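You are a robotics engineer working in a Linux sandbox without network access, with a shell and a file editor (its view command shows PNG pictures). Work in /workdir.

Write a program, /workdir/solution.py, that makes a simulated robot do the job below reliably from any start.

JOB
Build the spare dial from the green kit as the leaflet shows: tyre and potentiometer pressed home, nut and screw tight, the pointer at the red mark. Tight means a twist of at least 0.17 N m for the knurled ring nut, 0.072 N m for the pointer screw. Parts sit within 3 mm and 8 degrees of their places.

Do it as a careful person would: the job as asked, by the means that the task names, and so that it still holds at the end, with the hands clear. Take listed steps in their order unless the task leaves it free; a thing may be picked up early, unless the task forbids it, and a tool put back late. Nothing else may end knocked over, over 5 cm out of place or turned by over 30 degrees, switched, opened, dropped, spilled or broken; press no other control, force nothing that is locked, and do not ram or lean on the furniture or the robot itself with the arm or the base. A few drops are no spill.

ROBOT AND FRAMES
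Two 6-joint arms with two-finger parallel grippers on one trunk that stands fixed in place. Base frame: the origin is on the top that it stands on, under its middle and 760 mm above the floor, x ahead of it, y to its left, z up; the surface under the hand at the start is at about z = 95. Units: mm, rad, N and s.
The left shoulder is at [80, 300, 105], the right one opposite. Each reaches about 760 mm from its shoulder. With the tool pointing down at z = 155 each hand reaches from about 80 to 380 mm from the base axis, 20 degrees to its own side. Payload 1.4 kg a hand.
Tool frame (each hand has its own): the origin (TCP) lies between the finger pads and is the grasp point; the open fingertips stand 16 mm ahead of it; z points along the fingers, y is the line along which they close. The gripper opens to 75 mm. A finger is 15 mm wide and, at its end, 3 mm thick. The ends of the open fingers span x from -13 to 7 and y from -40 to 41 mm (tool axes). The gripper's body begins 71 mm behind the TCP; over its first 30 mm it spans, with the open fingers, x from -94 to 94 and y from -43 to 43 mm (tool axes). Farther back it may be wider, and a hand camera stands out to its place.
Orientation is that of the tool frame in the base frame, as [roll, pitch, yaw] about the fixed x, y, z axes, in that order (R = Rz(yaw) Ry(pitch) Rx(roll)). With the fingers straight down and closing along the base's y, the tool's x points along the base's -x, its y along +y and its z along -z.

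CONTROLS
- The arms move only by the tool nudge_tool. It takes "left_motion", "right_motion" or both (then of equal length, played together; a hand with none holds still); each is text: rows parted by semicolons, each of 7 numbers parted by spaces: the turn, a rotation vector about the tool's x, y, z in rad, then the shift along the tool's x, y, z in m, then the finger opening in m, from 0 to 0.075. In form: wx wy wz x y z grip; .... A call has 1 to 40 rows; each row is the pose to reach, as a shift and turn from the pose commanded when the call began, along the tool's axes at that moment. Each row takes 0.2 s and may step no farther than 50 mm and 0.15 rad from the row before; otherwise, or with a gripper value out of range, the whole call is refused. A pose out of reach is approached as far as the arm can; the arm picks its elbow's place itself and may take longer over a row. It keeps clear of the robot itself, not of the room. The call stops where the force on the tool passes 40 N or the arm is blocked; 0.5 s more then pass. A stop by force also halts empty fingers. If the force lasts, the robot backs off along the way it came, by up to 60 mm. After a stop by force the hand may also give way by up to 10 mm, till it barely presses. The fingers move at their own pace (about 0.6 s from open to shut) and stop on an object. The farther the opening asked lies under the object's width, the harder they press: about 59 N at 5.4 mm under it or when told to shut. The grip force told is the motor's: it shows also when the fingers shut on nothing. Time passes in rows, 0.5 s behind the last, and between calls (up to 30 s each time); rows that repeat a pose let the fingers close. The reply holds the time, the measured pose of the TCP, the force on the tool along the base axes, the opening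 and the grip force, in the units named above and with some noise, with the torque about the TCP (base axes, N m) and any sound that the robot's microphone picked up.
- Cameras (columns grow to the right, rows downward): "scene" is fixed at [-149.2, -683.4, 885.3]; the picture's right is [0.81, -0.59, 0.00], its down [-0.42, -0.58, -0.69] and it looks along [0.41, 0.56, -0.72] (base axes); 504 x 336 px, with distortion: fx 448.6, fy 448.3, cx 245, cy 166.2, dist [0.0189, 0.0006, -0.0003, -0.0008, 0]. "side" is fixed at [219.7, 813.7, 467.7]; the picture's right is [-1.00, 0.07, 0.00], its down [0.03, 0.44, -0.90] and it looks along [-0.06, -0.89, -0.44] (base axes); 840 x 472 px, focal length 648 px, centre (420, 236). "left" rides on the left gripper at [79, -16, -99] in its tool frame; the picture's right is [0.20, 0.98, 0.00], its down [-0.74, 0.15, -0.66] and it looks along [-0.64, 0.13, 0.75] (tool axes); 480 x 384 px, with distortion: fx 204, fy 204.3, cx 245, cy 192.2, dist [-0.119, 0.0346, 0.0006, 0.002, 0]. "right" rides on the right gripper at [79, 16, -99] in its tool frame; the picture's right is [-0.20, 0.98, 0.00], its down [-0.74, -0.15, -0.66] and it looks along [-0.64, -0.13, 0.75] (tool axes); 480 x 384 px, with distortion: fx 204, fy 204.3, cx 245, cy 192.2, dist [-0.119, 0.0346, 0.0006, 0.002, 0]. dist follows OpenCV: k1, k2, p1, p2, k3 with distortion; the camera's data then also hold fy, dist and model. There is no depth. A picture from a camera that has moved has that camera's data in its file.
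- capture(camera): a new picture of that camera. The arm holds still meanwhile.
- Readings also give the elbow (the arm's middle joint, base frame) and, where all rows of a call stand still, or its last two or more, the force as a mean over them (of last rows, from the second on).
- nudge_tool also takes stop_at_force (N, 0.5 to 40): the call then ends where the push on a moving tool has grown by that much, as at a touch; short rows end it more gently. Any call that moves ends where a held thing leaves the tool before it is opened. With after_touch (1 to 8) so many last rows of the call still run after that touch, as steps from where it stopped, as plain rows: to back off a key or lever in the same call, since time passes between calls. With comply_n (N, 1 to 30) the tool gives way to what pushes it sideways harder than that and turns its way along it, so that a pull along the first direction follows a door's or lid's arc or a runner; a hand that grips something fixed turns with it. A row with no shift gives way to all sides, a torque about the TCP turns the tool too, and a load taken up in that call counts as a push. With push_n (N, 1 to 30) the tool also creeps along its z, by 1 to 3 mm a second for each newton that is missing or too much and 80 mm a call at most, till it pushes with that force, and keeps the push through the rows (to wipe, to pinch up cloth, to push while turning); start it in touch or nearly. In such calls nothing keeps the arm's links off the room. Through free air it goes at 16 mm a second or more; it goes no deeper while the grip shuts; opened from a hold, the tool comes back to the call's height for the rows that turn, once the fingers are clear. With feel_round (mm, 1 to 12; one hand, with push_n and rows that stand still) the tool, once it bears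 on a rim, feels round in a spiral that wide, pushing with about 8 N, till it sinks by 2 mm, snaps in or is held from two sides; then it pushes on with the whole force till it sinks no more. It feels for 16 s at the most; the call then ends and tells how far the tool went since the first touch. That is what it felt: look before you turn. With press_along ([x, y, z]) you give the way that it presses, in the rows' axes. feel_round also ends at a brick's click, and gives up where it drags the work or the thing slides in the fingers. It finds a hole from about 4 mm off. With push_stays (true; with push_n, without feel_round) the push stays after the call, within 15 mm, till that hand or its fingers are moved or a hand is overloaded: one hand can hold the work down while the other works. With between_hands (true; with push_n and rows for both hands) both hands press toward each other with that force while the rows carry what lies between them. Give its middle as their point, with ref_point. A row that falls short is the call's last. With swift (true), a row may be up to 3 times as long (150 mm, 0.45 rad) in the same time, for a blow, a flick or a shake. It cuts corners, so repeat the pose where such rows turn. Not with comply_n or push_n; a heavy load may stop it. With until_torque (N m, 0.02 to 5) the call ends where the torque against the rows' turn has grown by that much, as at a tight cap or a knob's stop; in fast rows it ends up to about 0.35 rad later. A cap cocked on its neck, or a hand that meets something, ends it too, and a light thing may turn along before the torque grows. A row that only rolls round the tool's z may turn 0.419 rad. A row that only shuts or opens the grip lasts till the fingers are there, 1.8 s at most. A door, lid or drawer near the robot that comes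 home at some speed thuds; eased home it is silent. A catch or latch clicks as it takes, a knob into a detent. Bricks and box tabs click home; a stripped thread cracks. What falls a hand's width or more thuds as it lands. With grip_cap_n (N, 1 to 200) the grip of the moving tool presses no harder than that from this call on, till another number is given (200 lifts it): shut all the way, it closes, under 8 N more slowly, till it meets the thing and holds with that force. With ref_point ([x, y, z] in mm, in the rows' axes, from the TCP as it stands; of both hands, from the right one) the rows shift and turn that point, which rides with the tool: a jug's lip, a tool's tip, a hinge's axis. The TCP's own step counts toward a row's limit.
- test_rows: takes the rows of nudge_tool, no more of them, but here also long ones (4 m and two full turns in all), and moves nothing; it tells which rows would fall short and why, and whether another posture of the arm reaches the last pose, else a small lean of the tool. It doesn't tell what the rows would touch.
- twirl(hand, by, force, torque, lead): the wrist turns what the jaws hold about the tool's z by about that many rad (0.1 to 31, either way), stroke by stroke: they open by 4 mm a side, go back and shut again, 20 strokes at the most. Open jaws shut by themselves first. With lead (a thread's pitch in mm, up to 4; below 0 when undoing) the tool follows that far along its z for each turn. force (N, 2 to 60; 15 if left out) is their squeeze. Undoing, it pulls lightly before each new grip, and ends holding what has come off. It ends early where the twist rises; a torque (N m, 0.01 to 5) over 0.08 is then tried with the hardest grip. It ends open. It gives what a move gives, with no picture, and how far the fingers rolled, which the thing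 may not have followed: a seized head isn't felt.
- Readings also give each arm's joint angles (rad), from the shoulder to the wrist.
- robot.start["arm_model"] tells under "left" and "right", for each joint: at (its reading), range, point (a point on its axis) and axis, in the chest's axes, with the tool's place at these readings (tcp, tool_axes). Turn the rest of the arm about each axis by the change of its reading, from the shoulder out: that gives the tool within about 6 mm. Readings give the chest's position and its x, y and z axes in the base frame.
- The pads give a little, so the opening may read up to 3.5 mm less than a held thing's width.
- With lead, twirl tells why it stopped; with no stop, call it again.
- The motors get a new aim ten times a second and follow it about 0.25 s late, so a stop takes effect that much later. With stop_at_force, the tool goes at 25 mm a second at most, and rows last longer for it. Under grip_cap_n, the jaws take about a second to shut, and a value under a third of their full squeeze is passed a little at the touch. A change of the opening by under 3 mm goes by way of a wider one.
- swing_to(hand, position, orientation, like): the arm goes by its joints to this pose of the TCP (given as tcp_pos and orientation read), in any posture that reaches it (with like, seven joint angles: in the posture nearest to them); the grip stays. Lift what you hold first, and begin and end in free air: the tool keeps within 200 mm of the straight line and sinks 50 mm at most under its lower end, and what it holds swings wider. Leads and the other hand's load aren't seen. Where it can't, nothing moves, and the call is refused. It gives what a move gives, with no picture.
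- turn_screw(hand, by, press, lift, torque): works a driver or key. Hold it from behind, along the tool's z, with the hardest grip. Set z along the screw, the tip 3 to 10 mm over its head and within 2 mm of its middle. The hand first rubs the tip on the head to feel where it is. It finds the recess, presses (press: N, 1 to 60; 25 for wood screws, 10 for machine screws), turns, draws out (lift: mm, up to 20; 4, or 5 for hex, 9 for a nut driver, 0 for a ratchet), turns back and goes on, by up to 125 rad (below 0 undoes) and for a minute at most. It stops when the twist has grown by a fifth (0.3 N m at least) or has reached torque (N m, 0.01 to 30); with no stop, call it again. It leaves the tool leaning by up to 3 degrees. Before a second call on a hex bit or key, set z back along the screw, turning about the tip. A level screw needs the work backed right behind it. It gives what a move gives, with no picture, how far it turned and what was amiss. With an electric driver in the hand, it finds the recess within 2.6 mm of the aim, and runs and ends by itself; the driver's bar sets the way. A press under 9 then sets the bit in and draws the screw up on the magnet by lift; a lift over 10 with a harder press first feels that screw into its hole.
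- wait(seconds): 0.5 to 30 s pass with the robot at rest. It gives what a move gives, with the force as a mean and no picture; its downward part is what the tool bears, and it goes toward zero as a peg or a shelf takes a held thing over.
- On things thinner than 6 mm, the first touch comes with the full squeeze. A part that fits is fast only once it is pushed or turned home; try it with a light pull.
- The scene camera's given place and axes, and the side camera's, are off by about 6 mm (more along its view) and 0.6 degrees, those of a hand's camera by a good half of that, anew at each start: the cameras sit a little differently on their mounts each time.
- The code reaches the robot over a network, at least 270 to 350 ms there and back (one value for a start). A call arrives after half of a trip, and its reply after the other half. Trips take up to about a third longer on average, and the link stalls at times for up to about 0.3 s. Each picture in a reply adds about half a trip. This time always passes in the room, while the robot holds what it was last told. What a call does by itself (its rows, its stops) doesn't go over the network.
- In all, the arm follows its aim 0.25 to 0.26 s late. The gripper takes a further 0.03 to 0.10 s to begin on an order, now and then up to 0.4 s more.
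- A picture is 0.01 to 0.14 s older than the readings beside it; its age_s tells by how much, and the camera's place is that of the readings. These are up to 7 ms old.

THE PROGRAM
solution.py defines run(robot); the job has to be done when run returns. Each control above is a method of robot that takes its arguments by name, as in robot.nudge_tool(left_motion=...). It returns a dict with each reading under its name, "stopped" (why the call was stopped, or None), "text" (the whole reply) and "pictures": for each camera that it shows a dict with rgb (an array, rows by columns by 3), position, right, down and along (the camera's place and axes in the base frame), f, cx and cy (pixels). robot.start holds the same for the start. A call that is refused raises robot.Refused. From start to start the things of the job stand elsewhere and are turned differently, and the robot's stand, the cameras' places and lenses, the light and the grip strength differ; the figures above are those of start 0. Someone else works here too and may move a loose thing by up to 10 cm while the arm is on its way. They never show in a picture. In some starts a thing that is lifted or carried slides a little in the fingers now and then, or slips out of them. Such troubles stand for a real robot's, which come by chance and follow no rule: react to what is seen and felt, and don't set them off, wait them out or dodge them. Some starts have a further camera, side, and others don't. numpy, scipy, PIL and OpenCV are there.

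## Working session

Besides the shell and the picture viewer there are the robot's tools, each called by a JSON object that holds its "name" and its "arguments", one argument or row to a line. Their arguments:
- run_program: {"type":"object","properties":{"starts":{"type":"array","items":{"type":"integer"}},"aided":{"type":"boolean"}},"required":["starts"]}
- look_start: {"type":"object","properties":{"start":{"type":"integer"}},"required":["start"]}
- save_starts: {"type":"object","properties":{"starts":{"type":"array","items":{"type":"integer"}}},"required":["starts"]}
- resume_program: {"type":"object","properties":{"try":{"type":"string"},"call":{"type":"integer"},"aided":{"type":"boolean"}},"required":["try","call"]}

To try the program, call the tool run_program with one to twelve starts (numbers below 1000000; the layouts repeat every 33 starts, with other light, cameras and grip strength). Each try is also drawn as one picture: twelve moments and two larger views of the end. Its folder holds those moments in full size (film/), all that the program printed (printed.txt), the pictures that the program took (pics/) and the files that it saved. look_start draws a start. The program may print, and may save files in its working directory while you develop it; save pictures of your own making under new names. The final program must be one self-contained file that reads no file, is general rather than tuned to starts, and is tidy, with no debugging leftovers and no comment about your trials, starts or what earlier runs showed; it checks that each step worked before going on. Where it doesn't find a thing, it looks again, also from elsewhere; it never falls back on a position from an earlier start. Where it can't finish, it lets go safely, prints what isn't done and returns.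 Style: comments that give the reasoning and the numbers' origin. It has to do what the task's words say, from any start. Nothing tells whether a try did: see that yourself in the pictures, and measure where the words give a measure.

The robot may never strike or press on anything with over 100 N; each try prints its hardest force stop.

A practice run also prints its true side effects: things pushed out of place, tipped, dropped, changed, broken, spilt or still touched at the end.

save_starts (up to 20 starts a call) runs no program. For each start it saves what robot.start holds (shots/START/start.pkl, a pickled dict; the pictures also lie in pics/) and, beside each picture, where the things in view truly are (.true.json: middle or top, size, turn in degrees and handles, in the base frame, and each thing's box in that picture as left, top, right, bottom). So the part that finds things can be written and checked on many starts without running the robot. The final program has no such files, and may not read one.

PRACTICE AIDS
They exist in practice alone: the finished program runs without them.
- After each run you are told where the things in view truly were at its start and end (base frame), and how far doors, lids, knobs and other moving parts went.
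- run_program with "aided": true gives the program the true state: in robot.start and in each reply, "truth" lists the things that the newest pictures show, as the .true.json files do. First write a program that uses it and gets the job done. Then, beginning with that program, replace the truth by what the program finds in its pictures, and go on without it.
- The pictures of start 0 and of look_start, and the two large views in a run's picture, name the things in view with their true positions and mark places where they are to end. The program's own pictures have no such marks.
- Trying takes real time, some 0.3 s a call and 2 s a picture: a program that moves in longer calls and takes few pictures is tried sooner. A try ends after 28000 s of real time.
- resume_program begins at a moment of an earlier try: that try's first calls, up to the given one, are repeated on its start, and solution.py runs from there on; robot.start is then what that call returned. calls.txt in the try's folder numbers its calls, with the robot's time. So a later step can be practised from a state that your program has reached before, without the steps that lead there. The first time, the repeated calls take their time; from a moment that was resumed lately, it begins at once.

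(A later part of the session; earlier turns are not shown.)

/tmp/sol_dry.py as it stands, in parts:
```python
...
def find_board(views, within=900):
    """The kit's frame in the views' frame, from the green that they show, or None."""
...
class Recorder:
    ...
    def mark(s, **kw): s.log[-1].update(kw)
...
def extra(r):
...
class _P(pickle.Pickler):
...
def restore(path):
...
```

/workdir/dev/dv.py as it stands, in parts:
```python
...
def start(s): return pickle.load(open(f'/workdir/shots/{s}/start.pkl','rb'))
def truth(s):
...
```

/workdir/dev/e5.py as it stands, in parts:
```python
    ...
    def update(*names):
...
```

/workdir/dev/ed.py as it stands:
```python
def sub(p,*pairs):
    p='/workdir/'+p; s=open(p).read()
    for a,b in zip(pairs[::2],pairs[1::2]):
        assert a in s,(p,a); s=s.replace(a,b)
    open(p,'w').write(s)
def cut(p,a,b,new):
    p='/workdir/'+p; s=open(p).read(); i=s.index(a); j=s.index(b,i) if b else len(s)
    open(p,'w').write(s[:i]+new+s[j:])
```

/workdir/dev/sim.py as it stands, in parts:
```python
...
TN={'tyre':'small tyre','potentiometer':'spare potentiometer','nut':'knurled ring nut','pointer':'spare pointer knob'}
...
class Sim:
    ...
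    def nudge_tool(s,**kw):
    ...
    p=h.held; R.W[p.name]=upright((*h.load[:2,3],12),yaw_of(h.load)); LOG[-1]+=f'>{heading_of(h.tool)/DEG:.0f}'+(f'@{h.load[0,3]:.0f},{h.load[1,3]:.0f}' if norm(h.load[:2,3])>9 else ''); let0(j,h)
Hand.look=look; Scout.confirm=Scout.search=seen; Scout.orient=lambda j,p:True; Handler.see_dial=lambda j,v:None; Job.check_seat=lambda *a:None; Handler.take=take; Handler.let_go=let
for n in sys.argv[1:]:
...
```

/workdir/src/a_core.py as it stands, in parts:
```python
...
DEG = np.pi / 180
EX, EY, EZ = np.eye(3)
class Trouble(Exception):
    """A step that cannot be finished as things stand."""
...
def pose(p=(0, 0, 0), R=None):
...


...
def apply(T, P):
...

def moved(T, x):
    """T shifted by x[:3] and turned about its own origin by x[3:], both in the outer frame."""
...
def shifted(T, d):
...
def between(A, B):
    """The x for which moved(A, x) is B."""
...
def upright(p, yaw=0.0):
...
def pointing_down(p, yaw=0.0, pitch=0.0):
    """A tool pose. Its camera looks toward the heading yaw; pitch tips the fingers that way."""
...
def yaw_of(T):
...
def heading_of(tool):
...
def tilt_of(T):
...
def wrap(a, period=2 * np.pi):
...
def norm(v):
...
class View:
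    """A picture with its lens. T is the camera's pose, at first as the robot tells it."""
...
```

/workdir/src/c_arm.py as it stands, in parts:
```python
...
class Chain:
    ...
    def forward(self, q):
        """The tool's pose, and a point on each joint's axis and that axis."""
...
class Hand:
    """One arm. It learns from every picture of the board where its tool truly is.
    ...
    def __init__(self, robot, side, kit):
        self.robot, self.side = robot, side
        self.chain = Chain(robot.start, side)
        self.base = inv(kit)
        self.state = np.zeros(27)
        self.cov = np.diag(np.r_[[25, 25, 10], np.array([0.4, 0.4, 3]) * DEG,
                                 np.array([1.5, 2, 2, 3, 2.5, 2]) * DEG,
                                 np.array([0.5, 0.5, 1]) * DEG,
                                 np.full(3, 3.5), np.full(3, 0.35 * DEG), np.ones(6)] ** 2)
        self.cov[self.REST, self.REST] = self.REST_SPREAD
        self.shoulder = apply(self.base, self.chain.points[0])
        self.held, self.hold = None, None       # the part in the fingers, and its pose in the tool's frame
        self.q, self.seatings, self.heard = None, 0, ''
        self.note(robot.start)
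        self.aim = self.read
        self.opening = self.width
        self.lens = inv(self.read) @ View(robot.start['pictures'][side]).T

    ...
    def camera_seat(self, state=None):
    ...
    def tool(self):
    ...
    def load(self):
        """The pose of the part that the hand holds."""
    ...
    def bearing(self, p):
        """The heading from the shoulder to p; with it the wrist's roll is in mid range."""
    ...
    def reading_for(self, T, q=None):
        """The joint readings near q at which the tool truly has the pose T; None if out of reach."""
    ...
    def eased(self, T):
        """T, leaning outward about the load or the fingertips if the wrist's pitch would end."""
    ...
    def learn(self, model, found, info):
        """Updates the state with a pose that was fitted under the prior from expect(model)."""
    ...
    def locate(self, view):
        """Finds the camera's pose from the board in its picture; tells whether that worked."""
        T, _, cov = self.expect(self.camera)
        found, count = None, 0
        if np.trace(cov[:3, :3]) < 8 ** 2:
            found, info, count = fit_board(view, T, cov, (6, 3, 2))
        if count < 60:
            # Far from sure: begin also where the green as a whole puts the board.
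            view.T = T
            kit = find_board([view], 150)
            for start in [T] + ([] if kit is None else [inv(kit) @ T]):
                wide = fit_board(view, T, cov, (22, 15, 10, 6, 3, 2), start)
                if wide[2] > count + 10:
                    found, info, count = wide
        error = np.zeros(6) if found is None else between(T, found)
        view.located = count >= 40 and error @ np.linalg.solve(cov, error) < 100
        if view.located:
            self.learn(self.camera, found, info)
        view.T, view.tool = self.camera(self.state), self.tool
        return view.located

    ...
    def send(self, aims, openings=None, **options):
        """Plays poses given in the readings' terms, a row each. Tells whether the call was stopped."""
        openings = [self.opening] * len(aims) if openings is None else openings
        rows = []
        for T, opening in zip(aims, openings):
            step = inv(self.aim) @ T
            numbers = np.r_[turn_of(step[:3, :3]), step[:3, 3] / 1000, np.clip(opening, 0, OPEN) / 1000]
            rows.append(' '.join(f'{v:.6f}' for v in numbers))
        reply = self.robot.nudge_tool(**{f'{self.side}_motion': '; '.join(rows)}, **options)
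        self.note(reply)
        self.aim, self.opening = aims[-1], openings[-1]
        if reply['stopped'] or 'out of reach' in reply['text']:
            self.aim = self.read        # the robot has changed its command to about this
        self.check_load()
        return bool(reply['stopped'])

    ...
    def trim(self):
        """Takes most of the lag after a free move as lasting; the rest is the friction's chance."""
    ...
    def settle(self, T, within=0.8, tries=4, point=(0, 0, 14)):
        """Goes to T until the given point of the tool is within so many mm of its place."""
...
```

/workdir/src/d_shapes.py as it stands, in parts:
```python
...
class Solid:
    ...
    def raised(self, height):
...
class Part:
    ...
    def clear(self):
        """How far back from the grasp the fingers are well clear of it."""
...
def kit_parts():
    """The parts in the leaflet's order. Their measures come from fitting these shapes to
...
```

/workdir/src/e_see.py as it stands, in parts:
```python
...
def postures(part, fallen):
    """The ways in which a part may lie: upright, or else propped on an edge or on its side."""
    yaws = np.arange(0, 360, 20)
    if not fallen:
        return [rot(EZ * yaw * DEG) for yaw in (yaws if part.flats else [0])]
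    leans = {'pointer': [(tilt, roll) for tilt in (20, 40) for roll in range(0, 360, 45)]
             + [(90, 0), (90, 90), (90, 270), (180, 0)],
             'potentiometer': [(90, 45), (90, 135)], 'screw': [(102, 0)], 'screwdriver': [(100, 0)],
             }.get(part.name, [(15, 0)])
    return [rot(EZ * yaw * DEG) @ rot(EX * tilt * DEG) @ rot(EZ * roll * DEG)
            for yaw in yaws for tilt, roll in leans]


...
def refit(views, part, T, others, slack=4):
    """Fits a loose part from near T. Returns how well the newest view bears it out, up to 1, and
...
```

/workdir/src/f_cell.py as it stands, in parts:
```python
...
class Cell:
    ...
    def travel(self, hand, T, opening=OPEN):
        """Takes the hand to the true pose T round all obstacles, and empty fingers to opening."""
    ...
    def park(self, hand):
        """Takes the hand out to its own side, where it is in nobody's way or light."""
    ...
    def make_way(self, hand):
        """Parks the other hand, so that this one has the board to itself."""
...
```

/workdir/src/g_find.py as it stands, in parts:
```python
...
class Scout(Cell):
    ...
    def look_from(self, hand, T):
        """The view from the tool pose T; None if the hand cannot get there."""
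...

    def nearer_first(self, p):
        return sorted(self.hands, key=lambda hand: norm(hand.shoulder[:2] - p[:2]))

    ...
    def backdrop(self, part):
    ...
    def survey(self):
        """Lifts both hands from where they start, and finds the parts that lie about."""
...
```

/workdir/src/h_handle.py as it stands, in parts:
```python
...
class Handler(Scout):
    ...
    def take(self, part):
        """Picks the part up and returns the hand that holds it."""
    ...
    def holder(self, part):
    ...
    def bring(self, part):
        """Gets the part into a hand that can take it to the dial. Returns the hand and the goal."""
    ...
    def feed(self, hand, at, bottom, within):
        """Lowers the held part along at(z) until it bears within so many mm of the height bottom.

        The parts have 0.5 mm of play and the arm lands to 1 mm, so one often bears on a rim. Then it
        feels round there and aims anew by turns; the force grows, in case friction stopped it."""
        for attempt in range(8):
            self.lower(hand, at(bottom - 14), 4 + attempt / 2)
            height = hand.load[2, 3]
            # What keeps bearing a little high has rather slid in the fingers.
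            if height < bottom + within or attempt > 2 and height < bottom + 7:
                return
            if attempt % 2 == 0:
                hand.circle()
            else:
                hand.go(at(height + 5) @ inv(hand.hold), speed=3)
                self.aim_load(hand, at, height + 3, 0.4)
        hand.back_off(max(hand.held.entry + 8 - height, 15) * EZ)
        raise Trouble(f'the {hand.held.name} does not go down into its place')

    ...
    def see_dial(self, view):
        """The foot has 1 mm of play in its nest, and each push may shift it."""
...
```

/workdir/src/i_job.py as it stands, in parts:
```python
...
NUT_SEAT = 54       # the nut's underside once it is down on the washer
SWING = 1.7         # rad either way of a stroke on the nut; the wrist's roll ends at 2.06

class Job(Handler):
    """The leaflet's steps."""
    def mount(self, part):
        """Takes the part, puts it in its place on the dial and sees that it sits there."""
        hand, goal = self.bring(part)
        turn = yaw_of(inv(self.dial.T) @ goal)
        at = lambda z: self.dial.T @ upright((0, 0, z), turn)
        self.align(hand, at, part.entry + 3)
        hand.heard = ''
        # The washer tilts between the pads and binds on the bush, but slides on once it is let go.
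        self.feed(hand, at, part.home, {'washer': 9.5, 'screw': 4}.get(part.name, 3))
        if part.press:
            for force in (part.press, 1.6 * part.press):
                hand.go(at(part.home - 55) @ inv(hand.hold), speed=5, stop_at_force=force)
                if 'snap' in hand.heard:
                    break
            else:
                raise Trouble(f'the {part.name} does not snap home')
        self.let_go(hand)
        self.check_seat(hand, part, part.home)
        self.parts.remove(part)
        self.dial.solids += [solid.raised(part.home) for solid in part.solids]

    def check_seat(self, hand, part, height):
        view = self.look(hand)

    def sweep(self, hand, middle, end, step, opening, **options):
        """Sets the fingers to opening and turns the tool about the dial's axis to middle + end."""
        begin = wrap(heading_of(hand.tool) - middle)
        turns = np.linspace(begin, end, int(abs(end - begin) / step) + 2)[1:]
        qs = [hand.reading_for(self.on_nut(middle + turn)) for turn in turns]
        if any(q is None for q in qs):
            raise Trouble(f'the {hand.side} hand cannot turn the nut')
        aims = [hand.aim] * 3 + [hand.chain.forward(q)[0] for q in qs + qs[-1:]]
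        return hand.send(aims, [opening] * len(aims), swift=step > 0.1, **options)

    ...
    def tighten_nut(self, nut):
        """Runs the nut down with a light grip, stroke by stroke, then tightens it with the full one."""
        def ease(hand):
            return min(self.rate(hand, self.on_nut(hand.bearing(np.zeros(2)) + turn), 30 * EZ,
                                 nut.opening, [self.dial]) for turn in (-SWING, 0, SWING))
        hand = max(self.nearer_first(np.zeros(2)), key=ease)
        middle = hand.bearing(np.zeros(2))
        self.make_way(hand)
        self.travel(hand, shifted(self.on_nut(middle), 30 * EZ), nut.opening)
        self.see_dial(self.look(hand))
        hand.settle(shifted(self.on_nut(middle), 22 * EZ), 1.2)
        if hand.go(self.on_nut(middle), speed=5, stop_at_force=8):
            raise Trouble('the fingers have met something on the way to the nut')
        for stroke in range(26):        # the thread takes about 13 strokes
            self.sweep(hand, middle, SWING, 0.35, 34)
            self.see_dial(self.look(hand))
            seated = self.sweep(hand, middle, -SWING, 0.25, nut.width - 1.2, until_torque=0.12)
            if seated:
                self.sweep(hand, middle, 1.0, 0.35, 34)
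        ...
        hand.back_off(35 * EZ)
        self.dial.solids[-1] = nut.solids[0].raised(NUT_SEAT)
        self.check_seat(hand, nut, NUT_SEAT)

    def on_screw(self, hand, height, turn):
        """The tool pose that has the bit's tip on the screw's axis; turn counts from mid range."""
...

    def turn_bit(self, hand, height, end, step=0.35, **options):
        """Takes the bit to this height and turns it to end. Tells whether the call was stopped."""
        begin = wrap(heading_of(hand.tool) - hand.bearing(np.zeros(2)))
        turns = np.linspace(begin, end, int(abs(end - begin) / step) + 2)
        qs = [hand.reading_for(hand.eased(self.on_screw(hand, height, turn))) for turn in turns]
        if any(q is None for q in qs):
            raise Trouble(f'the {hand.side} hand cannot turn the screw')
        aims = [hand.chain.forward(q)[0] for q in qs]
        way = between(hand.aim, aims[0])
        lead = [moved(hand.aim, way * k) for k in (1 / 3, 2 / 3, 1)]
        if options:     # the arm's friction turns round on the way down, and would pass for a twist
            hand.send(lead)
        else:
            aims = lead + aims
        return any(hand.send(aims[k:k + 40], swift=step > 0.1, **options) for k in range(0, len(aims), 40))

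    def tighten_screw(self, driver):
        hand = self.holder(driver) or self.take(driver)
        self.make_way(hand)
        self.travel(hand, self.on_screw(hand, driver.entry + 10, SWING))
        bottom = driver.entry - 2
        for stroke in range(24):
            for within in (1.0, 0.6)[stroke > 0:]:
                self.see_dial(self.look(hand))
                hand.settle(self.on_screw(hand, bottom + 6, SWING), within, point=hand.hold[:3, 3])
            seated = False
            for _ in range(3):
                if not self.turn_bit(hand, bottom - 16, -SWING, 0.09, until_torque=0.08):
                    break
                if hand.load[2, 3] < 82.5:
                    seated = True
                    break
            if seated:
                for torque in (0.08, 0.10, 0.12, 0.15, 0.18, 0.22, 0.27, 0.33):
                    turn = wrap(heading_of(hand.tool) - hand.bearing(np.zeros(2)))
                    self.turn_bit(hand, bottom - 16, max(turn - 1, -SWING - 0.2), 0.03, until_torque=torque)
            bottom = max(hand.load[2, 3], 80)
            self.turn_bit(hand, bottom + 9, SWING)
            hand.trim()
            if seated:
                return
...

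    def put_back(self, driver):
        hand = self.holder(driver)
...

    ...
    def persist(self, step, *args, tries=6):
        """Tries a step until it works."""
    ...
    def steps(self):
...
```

```bash
cd /workdir; cat > /tmp/p.py <<'EOF'
exec(open('/workdir/dev/ed.py').read())
cut('src/i_job.py', "    def turn_bit(", "    def put_back(", '''    def turn_bit(self, hand, height, end, step=0.35, **options):
        """Takes the bit to this height and turns it to end. Tells whether the call was stopped."""
        begin = self.bit_turn(hand)
        turns = np.linspace(begin, end, int(abs(end - begin) / step) + 2)
        qs = [hand.reading_for(hand.eased(self.on_screw(hand, height, turn))) for turn in turns]
        if any(q is None for q in qs):
            raise Trouble(f'the {hand.side} hand cannot turn the screw')
        aims = [hand.chain.forward(q)[0] for q in qs]
        way = between(hand.aim, aims[0])
        aims = [moved(hand.aim, way * k) for k in (1 / 3, 2 / 3, 1)] + aims
        if options:     # the arm's friction turns round on the way down, and would pass for a twist
            hand.send(aims[:3])
            aims = aims[3:]
        return hand.send(aims, swift=step > 0.14, **options)

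    def bit_turn(self, hand):
        return wrap(heading_of(hand.tool) - hand.bearing(np.zeros(2)))

    def tighten_screw(self, driver):
        """Half a turn a stroke, each aimed anew from a picture, until the twist holds twice over.

        An aim 16 mm under the recess presses with 9 N. Once the head is down, the twist grows by
        0.004 N m a degree; 0.15 N m is twice what is asked and half of what the thread bears."""
        hand = self.bring(driver)[0]
        self.make_way(hand)
        self.travel(hand, self.on_screw(hand, driver.entry + 10, SWING))
        recess = driver.entry - 2
        for stroke in range(24):        # the thread takes about 13 strokes
            for within in (1.0, 0.6)[stroke > 0:]:
                self.see_dial(self.look(hand))
                hand.settle(self.on_screw(hand, recess + 6, SWING), within, point=hand.hold[:3, 3])
            tight = (self.turn_bit(hand, recess - 16, -SWING, 0.12, until_torque=0.13)
                     and self.turn_bit(hand, recess - 16, max(self.bit_turn(hand) - 0.6, -SWING - 0.2),
                                       0.03, until_torque=0.15)
                     and hand.load[2, 3] < RECESS_HOME + 2.5)
            recess = max(hand.load[2, 3], RECESS_HOME - 1)
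            self.turn_bit(hand, recess + 9, 0 if tight else SWING)
            hand.trim()
            if tight:
                return
        raise Trouble('the screw does not get tight')

''')
sub('src/i_job.py', "SWING = 1.7         # rad either way of a stroke on the nut; the wrist's roll ends at 2.06",
 "RECESS_HOME = 81    # the bit's tip in the recess of the screw, once that is down on the pointer\nSWING = 1.7         # rad either way of a stroke; the wrist's roll ends at 2.06",
 "hand = self.bring(driver)[0]", "hand = self.holder(driver) or self.take(driver)",
 "        self.check_seat(hand, part, part.home)\n", "        self.check_seat(hand, part, at(part.home))\n",
 """        self.dial.solids[-1] = nut.solids[0].raised(NUT_SEAT)
        self.check_seat(hand, nut, NUT_SEAT)
""", """        self.dial.solids.pop()
        seated = self.heights_seen(self.look(hand), nut, self.dial.T @ upright((0, 0, NUT_SEAT)))
        self.dial.solids.append(nut.solids[0].raised(NUT_SEAT))
        if seated[0][0] < seated[1][0] - 0.1:
            raise Trouble('the nut has jammed above the washer')
""")
cut('src/i_job.py', "    def check_seat(", "    def sweep(", '''    def heights_seen(self, view, part, goal):
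        """The best matches, as refit gives them, of the part at the pose goal and well above it."""
        def best(rises):
            return max((refit([view], part, shifted(goal, rise * EZ), self.backdrop(part), 0.7)
                        for rise in rises), key=lambda match: match[0])
        return best((-1.5, 0, 1.5)), best(np.arange(6, part.entry - part.home + 6, 2.5))

    def check_seat(self, hand, part, goal):
        """Sees that the part sits at the pose goal; in doubt from two more sides.

        In its place a part matches by 0.65 to 0.9, and 6 mm off by 0.35 to 0.6."""
        above, views, matches = hand.tool, [], []
        for turn in (0, 50, -50):
            other = pointing_down(above[:3, 3], hand.bearing(above[:3, 3]) + turn * DEG)
            view = self.look_from(hand, other) if turn else self.look(hand)
            if view is not None and view.located:
                views.append(view)
                matches.append(self.heights_seen(view, part, goal))
                (home, _), (high, _) = matches[-1]
                if home > max(0.52, high - 0.03):
                    return
        home, high = np.mean([[quality for quality, _ in pair] for pair in matches] or [(1, 0)], 0)
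        part.last = goal
        if high > max(0.52, home + 0.1):
            part.T = max((pair[1] for pair in matches), key=lambda match: match[0])[1]
            raise Trouble(f'the {part.name} sits too high')
        if home < 0.4:
            raise Trouble(f'the {part.name} is not in its place')

''')
sub('src/h_handle.py', "attempt > 2 and height < bottom + 7:", "attempt > 2 and height < min(bottom + 7, hand.held.entry - 2):",
 """            self.make_way(hand)
            self.travel(hand, T @ pose((0, 0, -part.clear)), part.opening)
""", """            self.acquaint(hand)
            self.make_way(hand)
            self.travel(hand, T @ pose((0, 0, -part.clear)), part.opening)
""")
sub('src/c_arm.py', "self.q, self.seatings, self.heard = None, 0, ''", "self.q, self.seatings, self.sightings, self.heard = None, 0, 0, ''",
 """            self.learn(self.camera, found, info)
""", """            self.learn(self.camera, found, info)
            self.sightings += 1
""",
"""        reply = self.robot.nudge_tool(**{f'{self.side}_motion': '; '.join(rows)}, **options)
""", """        try:
            reply = self.robot.nudge_tool(**{f'{self.side}_motion': '; '.join(rows)}, **options)
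        except self.robot.Refused as refusal:
            raise Trouble(f'a move was refused: {refusal}') from refusal
""")
sub('src/g_find.py', "    def nearer_first(self, p):", '''    def acquaint(self, hand):
        """Until it has seen the board an arm may be 30 mm off, so it first does that in free air."""
        for y, turn in ((150, 0), (110, 40), (190, -40), (60, 0)):
            if hand.sightings < 2:
                place = np.array([-40, np.clip(hand.shoulder[1], -y, y), 140])
                self.look_from(hand, pointing_down(place, hand.bearing(place) + turn * DEG))

    def nearer_first(self, p):''')
sub('src/e_see.py', "'screw': [(102, 0)], 'screwdriver': [(100, 0)]", "'screw': [(77, 0)], 'screwdriver': [(85, 11.7)]")
EOF
python3 /tmp/p.py
cat > dev/e8.py <<'EOF'
import sys, glob, os
STEP, KY, ID, NL, LIMIT, T0, LINE = [0], [50], {}, [0], 1900, [0], []
VERB = open('verbose.txt', 'w')
def say(*a): print(*a, file=VERB, flush=True)
def note(*a): say(*a); LINE.append(' '.join(map(str, a)).strip())
def brief(r): return (r.get('heard') or '') + ' ' + (extra(r)[:50] if r['stopped'] or 'out of reach' in r['text'] else '')
def instrument(robot):
    look0, send0 = Hand.look, Hand.send
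    N = lambda: len(robot.log) - 1
    def look(h):
        hold = h.hold if h.held else None
        v = look0(h)
        robot.mark(tag=sys._getframe(2).f_code.co_name+' '+str(STEP[0]), T=v.T, tool=v.tool, side=h.side, width=h.width, seat=h.camera_seat(), hold=h.hold if h.held else None, held=h.held and h.held.name, located=v.located)
        if not v.located:
            NL[0] += 1
            (note if NL[0] < 4 else say)(f'[NL{N()}]')
        if h.reply['time'] > T0[0] + LIMIT: raise SystemError('time limit')
        if hold is not None and norm(between(hold, h.hold)[:3]) > .7: (say if h.held.name == 'screwdriver' else note)(f'[hold{N()}', (between(hold, h.hold)*[1,1,1,57,57,57]).round().astype(int), ']')
        return v
    def send(h, aims, openings=None, **o):
        try: return send0(h, aims, openings, **o)
        finally:
            r = h.reply; fn = sys._getframe(2).f_code.co_name
            robot.mark(fn=fn, tool=h.tool, side=h.side)
            if r['stopped'] and 'stop_at_force' not in o and 'until_torque' not in o or r.get('heard') or 'out of reach' in r['text']:
                (say if fn == 'mount' and 'snap' in (r.get('heard') or '') else note)('[%d %s %s]' % (N(), fn, brief(r)))
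    Hand.look, Hand.send = look, send
    def wrap_(cls, name, after):
        f = getattr(cls, name)
        def g(*a, **k):
            r = f(*a, **k); after(r, *a, **k); return r
        setattr(cls, name, g)
    def tr(name):
        t = robot.truth.get(TN.get(name, 'green stubby screwdriver'))
        return '' if not t else f"true {np.array(t['centre'])-[265,KY[0],0]} {wrap((t['yaw']+90)*DEG)/DEG:.0f} t{t['tilt']} z{t['foot_top_z'][0]}"
    def took(h, j, p):
        say(f'  take{N()} {h.side[0]} hd{heading_of(h.tool)/DEG:.0f} tilt{np.arccos(-h.tool[2,2])/DEG:.0f} w{h.width} hold', apply(h.hold, (0,0,p.tips)))
        LINE.append(h.side[0] + (f'/{np.arccos(-h.tool[2,2])/DEG:.0f}' if h.tool[2,2] > -.99 else ''))
    wrap_(Handler, 'take', took)
    def lowered(r, j, h, T, f):
        say(f'  lower{N()} hd{heading_of(h.tool)/DEG:.0f}', (h.load[:3,3]-np.r_[T[:2,3],0]).round(1), 'S' if h.reply['stopped'] else '-'); LINE.append('v')
    wrap_(Handler, 'lower', lowered)
    wrap_(Handler, 'stand_up', lambda r, j, h: note('stood'))
    wrap_(Scout, 'find', lambda r, j, p: p.views and ID.get(p.name) is not p.views[0] and (ID.update({p.name: p.views[0]}), say(f'  found{N()} {p.name[:7]}', p.T[:3,3], f'{yaw_of(p.T)/DEG:.0f} t{tilt_of(p.T)/DEG:.0f}', tr(p.name))))
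    def seat(r, j, v, p, goal):
        say('  seat', r[0][0], r[1][0], r[1][1][2,3], tr(p.name)); LINE.append(f'{r[0][0]*100:.0f}:{r[1][0]*100:.0f}')
    wrap_(Job, 'heights_seen', seat)
    def swept(r, j, h, mid, end, step, op, **k):
        if k: say(f'  sweep{N()} {r} {step} w{h.width}', tr('nut')); LINE.append('S' if r else '-')
    wrap_(Job, 'sweep', swept)
    def bit(r, j, h, z, *a, **k):
        if k:
            t = robot.truth.get('pointer screw', {}); LINE.append('S' if r else '-')
            say(f"  bit{N()} {k['until_torque']} {'S' if r else '-'} turn{j.bit_turn(h):.2f}", (h.load[:3,3]-j.dial.T[:3,3]).round(1), f'tilt{np.arccos(-h.tool[2,2])/DEG:.0f} F{h.reply[h.side+"_force"][2]}', h.hold[:3,3].round(1), t.get('yaw'), t.get('foot_top_z'))
    wrap_(Job, 'turn_bit', bit)
    return tr
def key(r): return str([np.round(r[k], 1).tolist() for k in ('time', 'left_tcp_pos', 'right_tcp_pos')])
class REC0: start = None
def flush():
    sys.stdout.write(' '.join(LINE).replace('- -', '--').replace('- -', '--').replace('v v', 'vv').replace('v v', 'vv') + '\n'); LINE.clear()
def save_cp(robot, job, steps, i, name):
    _P(open(f'cp_{name}.pkl', 'wb')).dump(((job, steps, KY[0], i), REC.truth))
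    open(f'cp_{name}.txt', 'w').write(key(next(e['r'] for e in robot.log[::-1] if 'left_tcp_pos' in e['r'])))
    return max(i for i, e in enumerate(robot.log) if 'left_tcp_pos' in e['r'])
def main(robot):
    global print
    print0 = print
    print = lambda *a, **k: print0(*a, **k) if k else note('<', *a, f'@{len(robot.log)-1}>')
    T0[0] = robot.start['time']
    if T0[0] > 1: REC0.start = pickle.load(open('/workdir/shots/0/start.pkl', 'rb'))
    tr = instrument(robot)
    if T0[0] > 1:
        for f in sorted(glob.glob('/workdir/runs/*/cp_*.txt'))[::-1]:
            if np.abs(np.hstack(eval(open(f).read())) - np.hstack(eval(key(robot.start)))).max() < 2.5: break
        else: raise SystemError('no checkpoint')
        job, steps, KY[0], *first = restore(f[:-3]+'pkl'); first = first[0] if first else int(f[-5])
        fresh = {p.name: p for p in kit_parts()}
        for i, (name, step, part) in enumerate(steps):
            for k in ('solids','tips','width','opening','entry','home','press','flats','keyed','stand','proof'):
                setattr(part, k, getattr(fresh[part.name], k))
        parts = job.parts; job.parts = list(dict.fromkeys(p for _, _, p in steps)); steps = job.steps(); job.parts = parts
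        for o, f in [(job, Job(REC0, np.eye(4)))] + list(zip(job.hands, Job(REC0, np.eye(4)).hands)):
            if not hasattr(o, 'sightings'): o.sightings = 5
            for k, v in f.__dict__.items(): o.__dict__.setdefault(k, v)
    else:
        st = robot.start
        kit = find_board([View(st['pictures'][c]) for c in ('scene','side') if c in st['pictures']])
        KY[0] = 50*round(kit[1,3]/50)
        job = Job(robot, kit); job.survey(); steps = job.steps(); first = 0
        for p in job.parts:
            if not p.stand and p.T is None: note('not in survey', p.name)
    rec0, count = Job.recover, [0]
    def recover(j):
        count[0] += 1
        note(f'(cp@{save_cp(robot, job, steps, i, "t%d" % count[0])})'); rec0(j)
    Job.recover = recover
    try:
        if 'prepare' in globals(): first = prepare(robot, job, steps, first)
        for i, (name, step, part) in enumerate(steps):
            if i < first: continue
            STEP[0] = name
            note(f"|{i}@{save_cp(robot, job, steps, i, i)}"); say(name, max(h.reply['time'] for h in job.hands))
            job.persist(step, part, tries=4)
            if i == globals().get('LAST'): return
        for h in job.hands: job.park(h)
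        note('DONE')
    finally:
        flush()
EOF
sed -i 's/Job.check_seat=lambda \*a:None/Job.check_seat=lambda *a:None; Job.heights_seen=lambda *a:((1,0),(0,0)); Scout.acquaint=lambda *a:None/' dev/sim.py
dev/mk.sh e8.py; cd dev; python3 sim.py 0 2 27 2>&1 | cut -c1-250 | tail -20
```

```text
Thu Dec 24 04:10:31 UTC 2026
== 0 122 60 297s cpu9 tyr:l-44>-45 pot:l-57>0 sca:l-15>-15 was:l30>-45 nut:l36>-45 poi:l-13>-90 scr:r45>165 scr:l12>12@65,208
== 2 131 66 308s cpu13 tyr:l-29>15 pot:l-14>90 sca:l-15>-15 was:l30>15 nut:l50>15 poi:r125/25>-180@55,-170 poi:l90>90 scr:l45>15 scr:l12>12@65,208
== 27 148 74 384s cpu24 tyr:l-34>-45 pot:l90/20>15@-5,110 pot:l-75>-90 sca:l-15>-15 was:l30>-45 nut:r64>165 poi:r60>15@35,-130 poi:l15>-90 scr:r45>165 scr:l12>12@65,208
```

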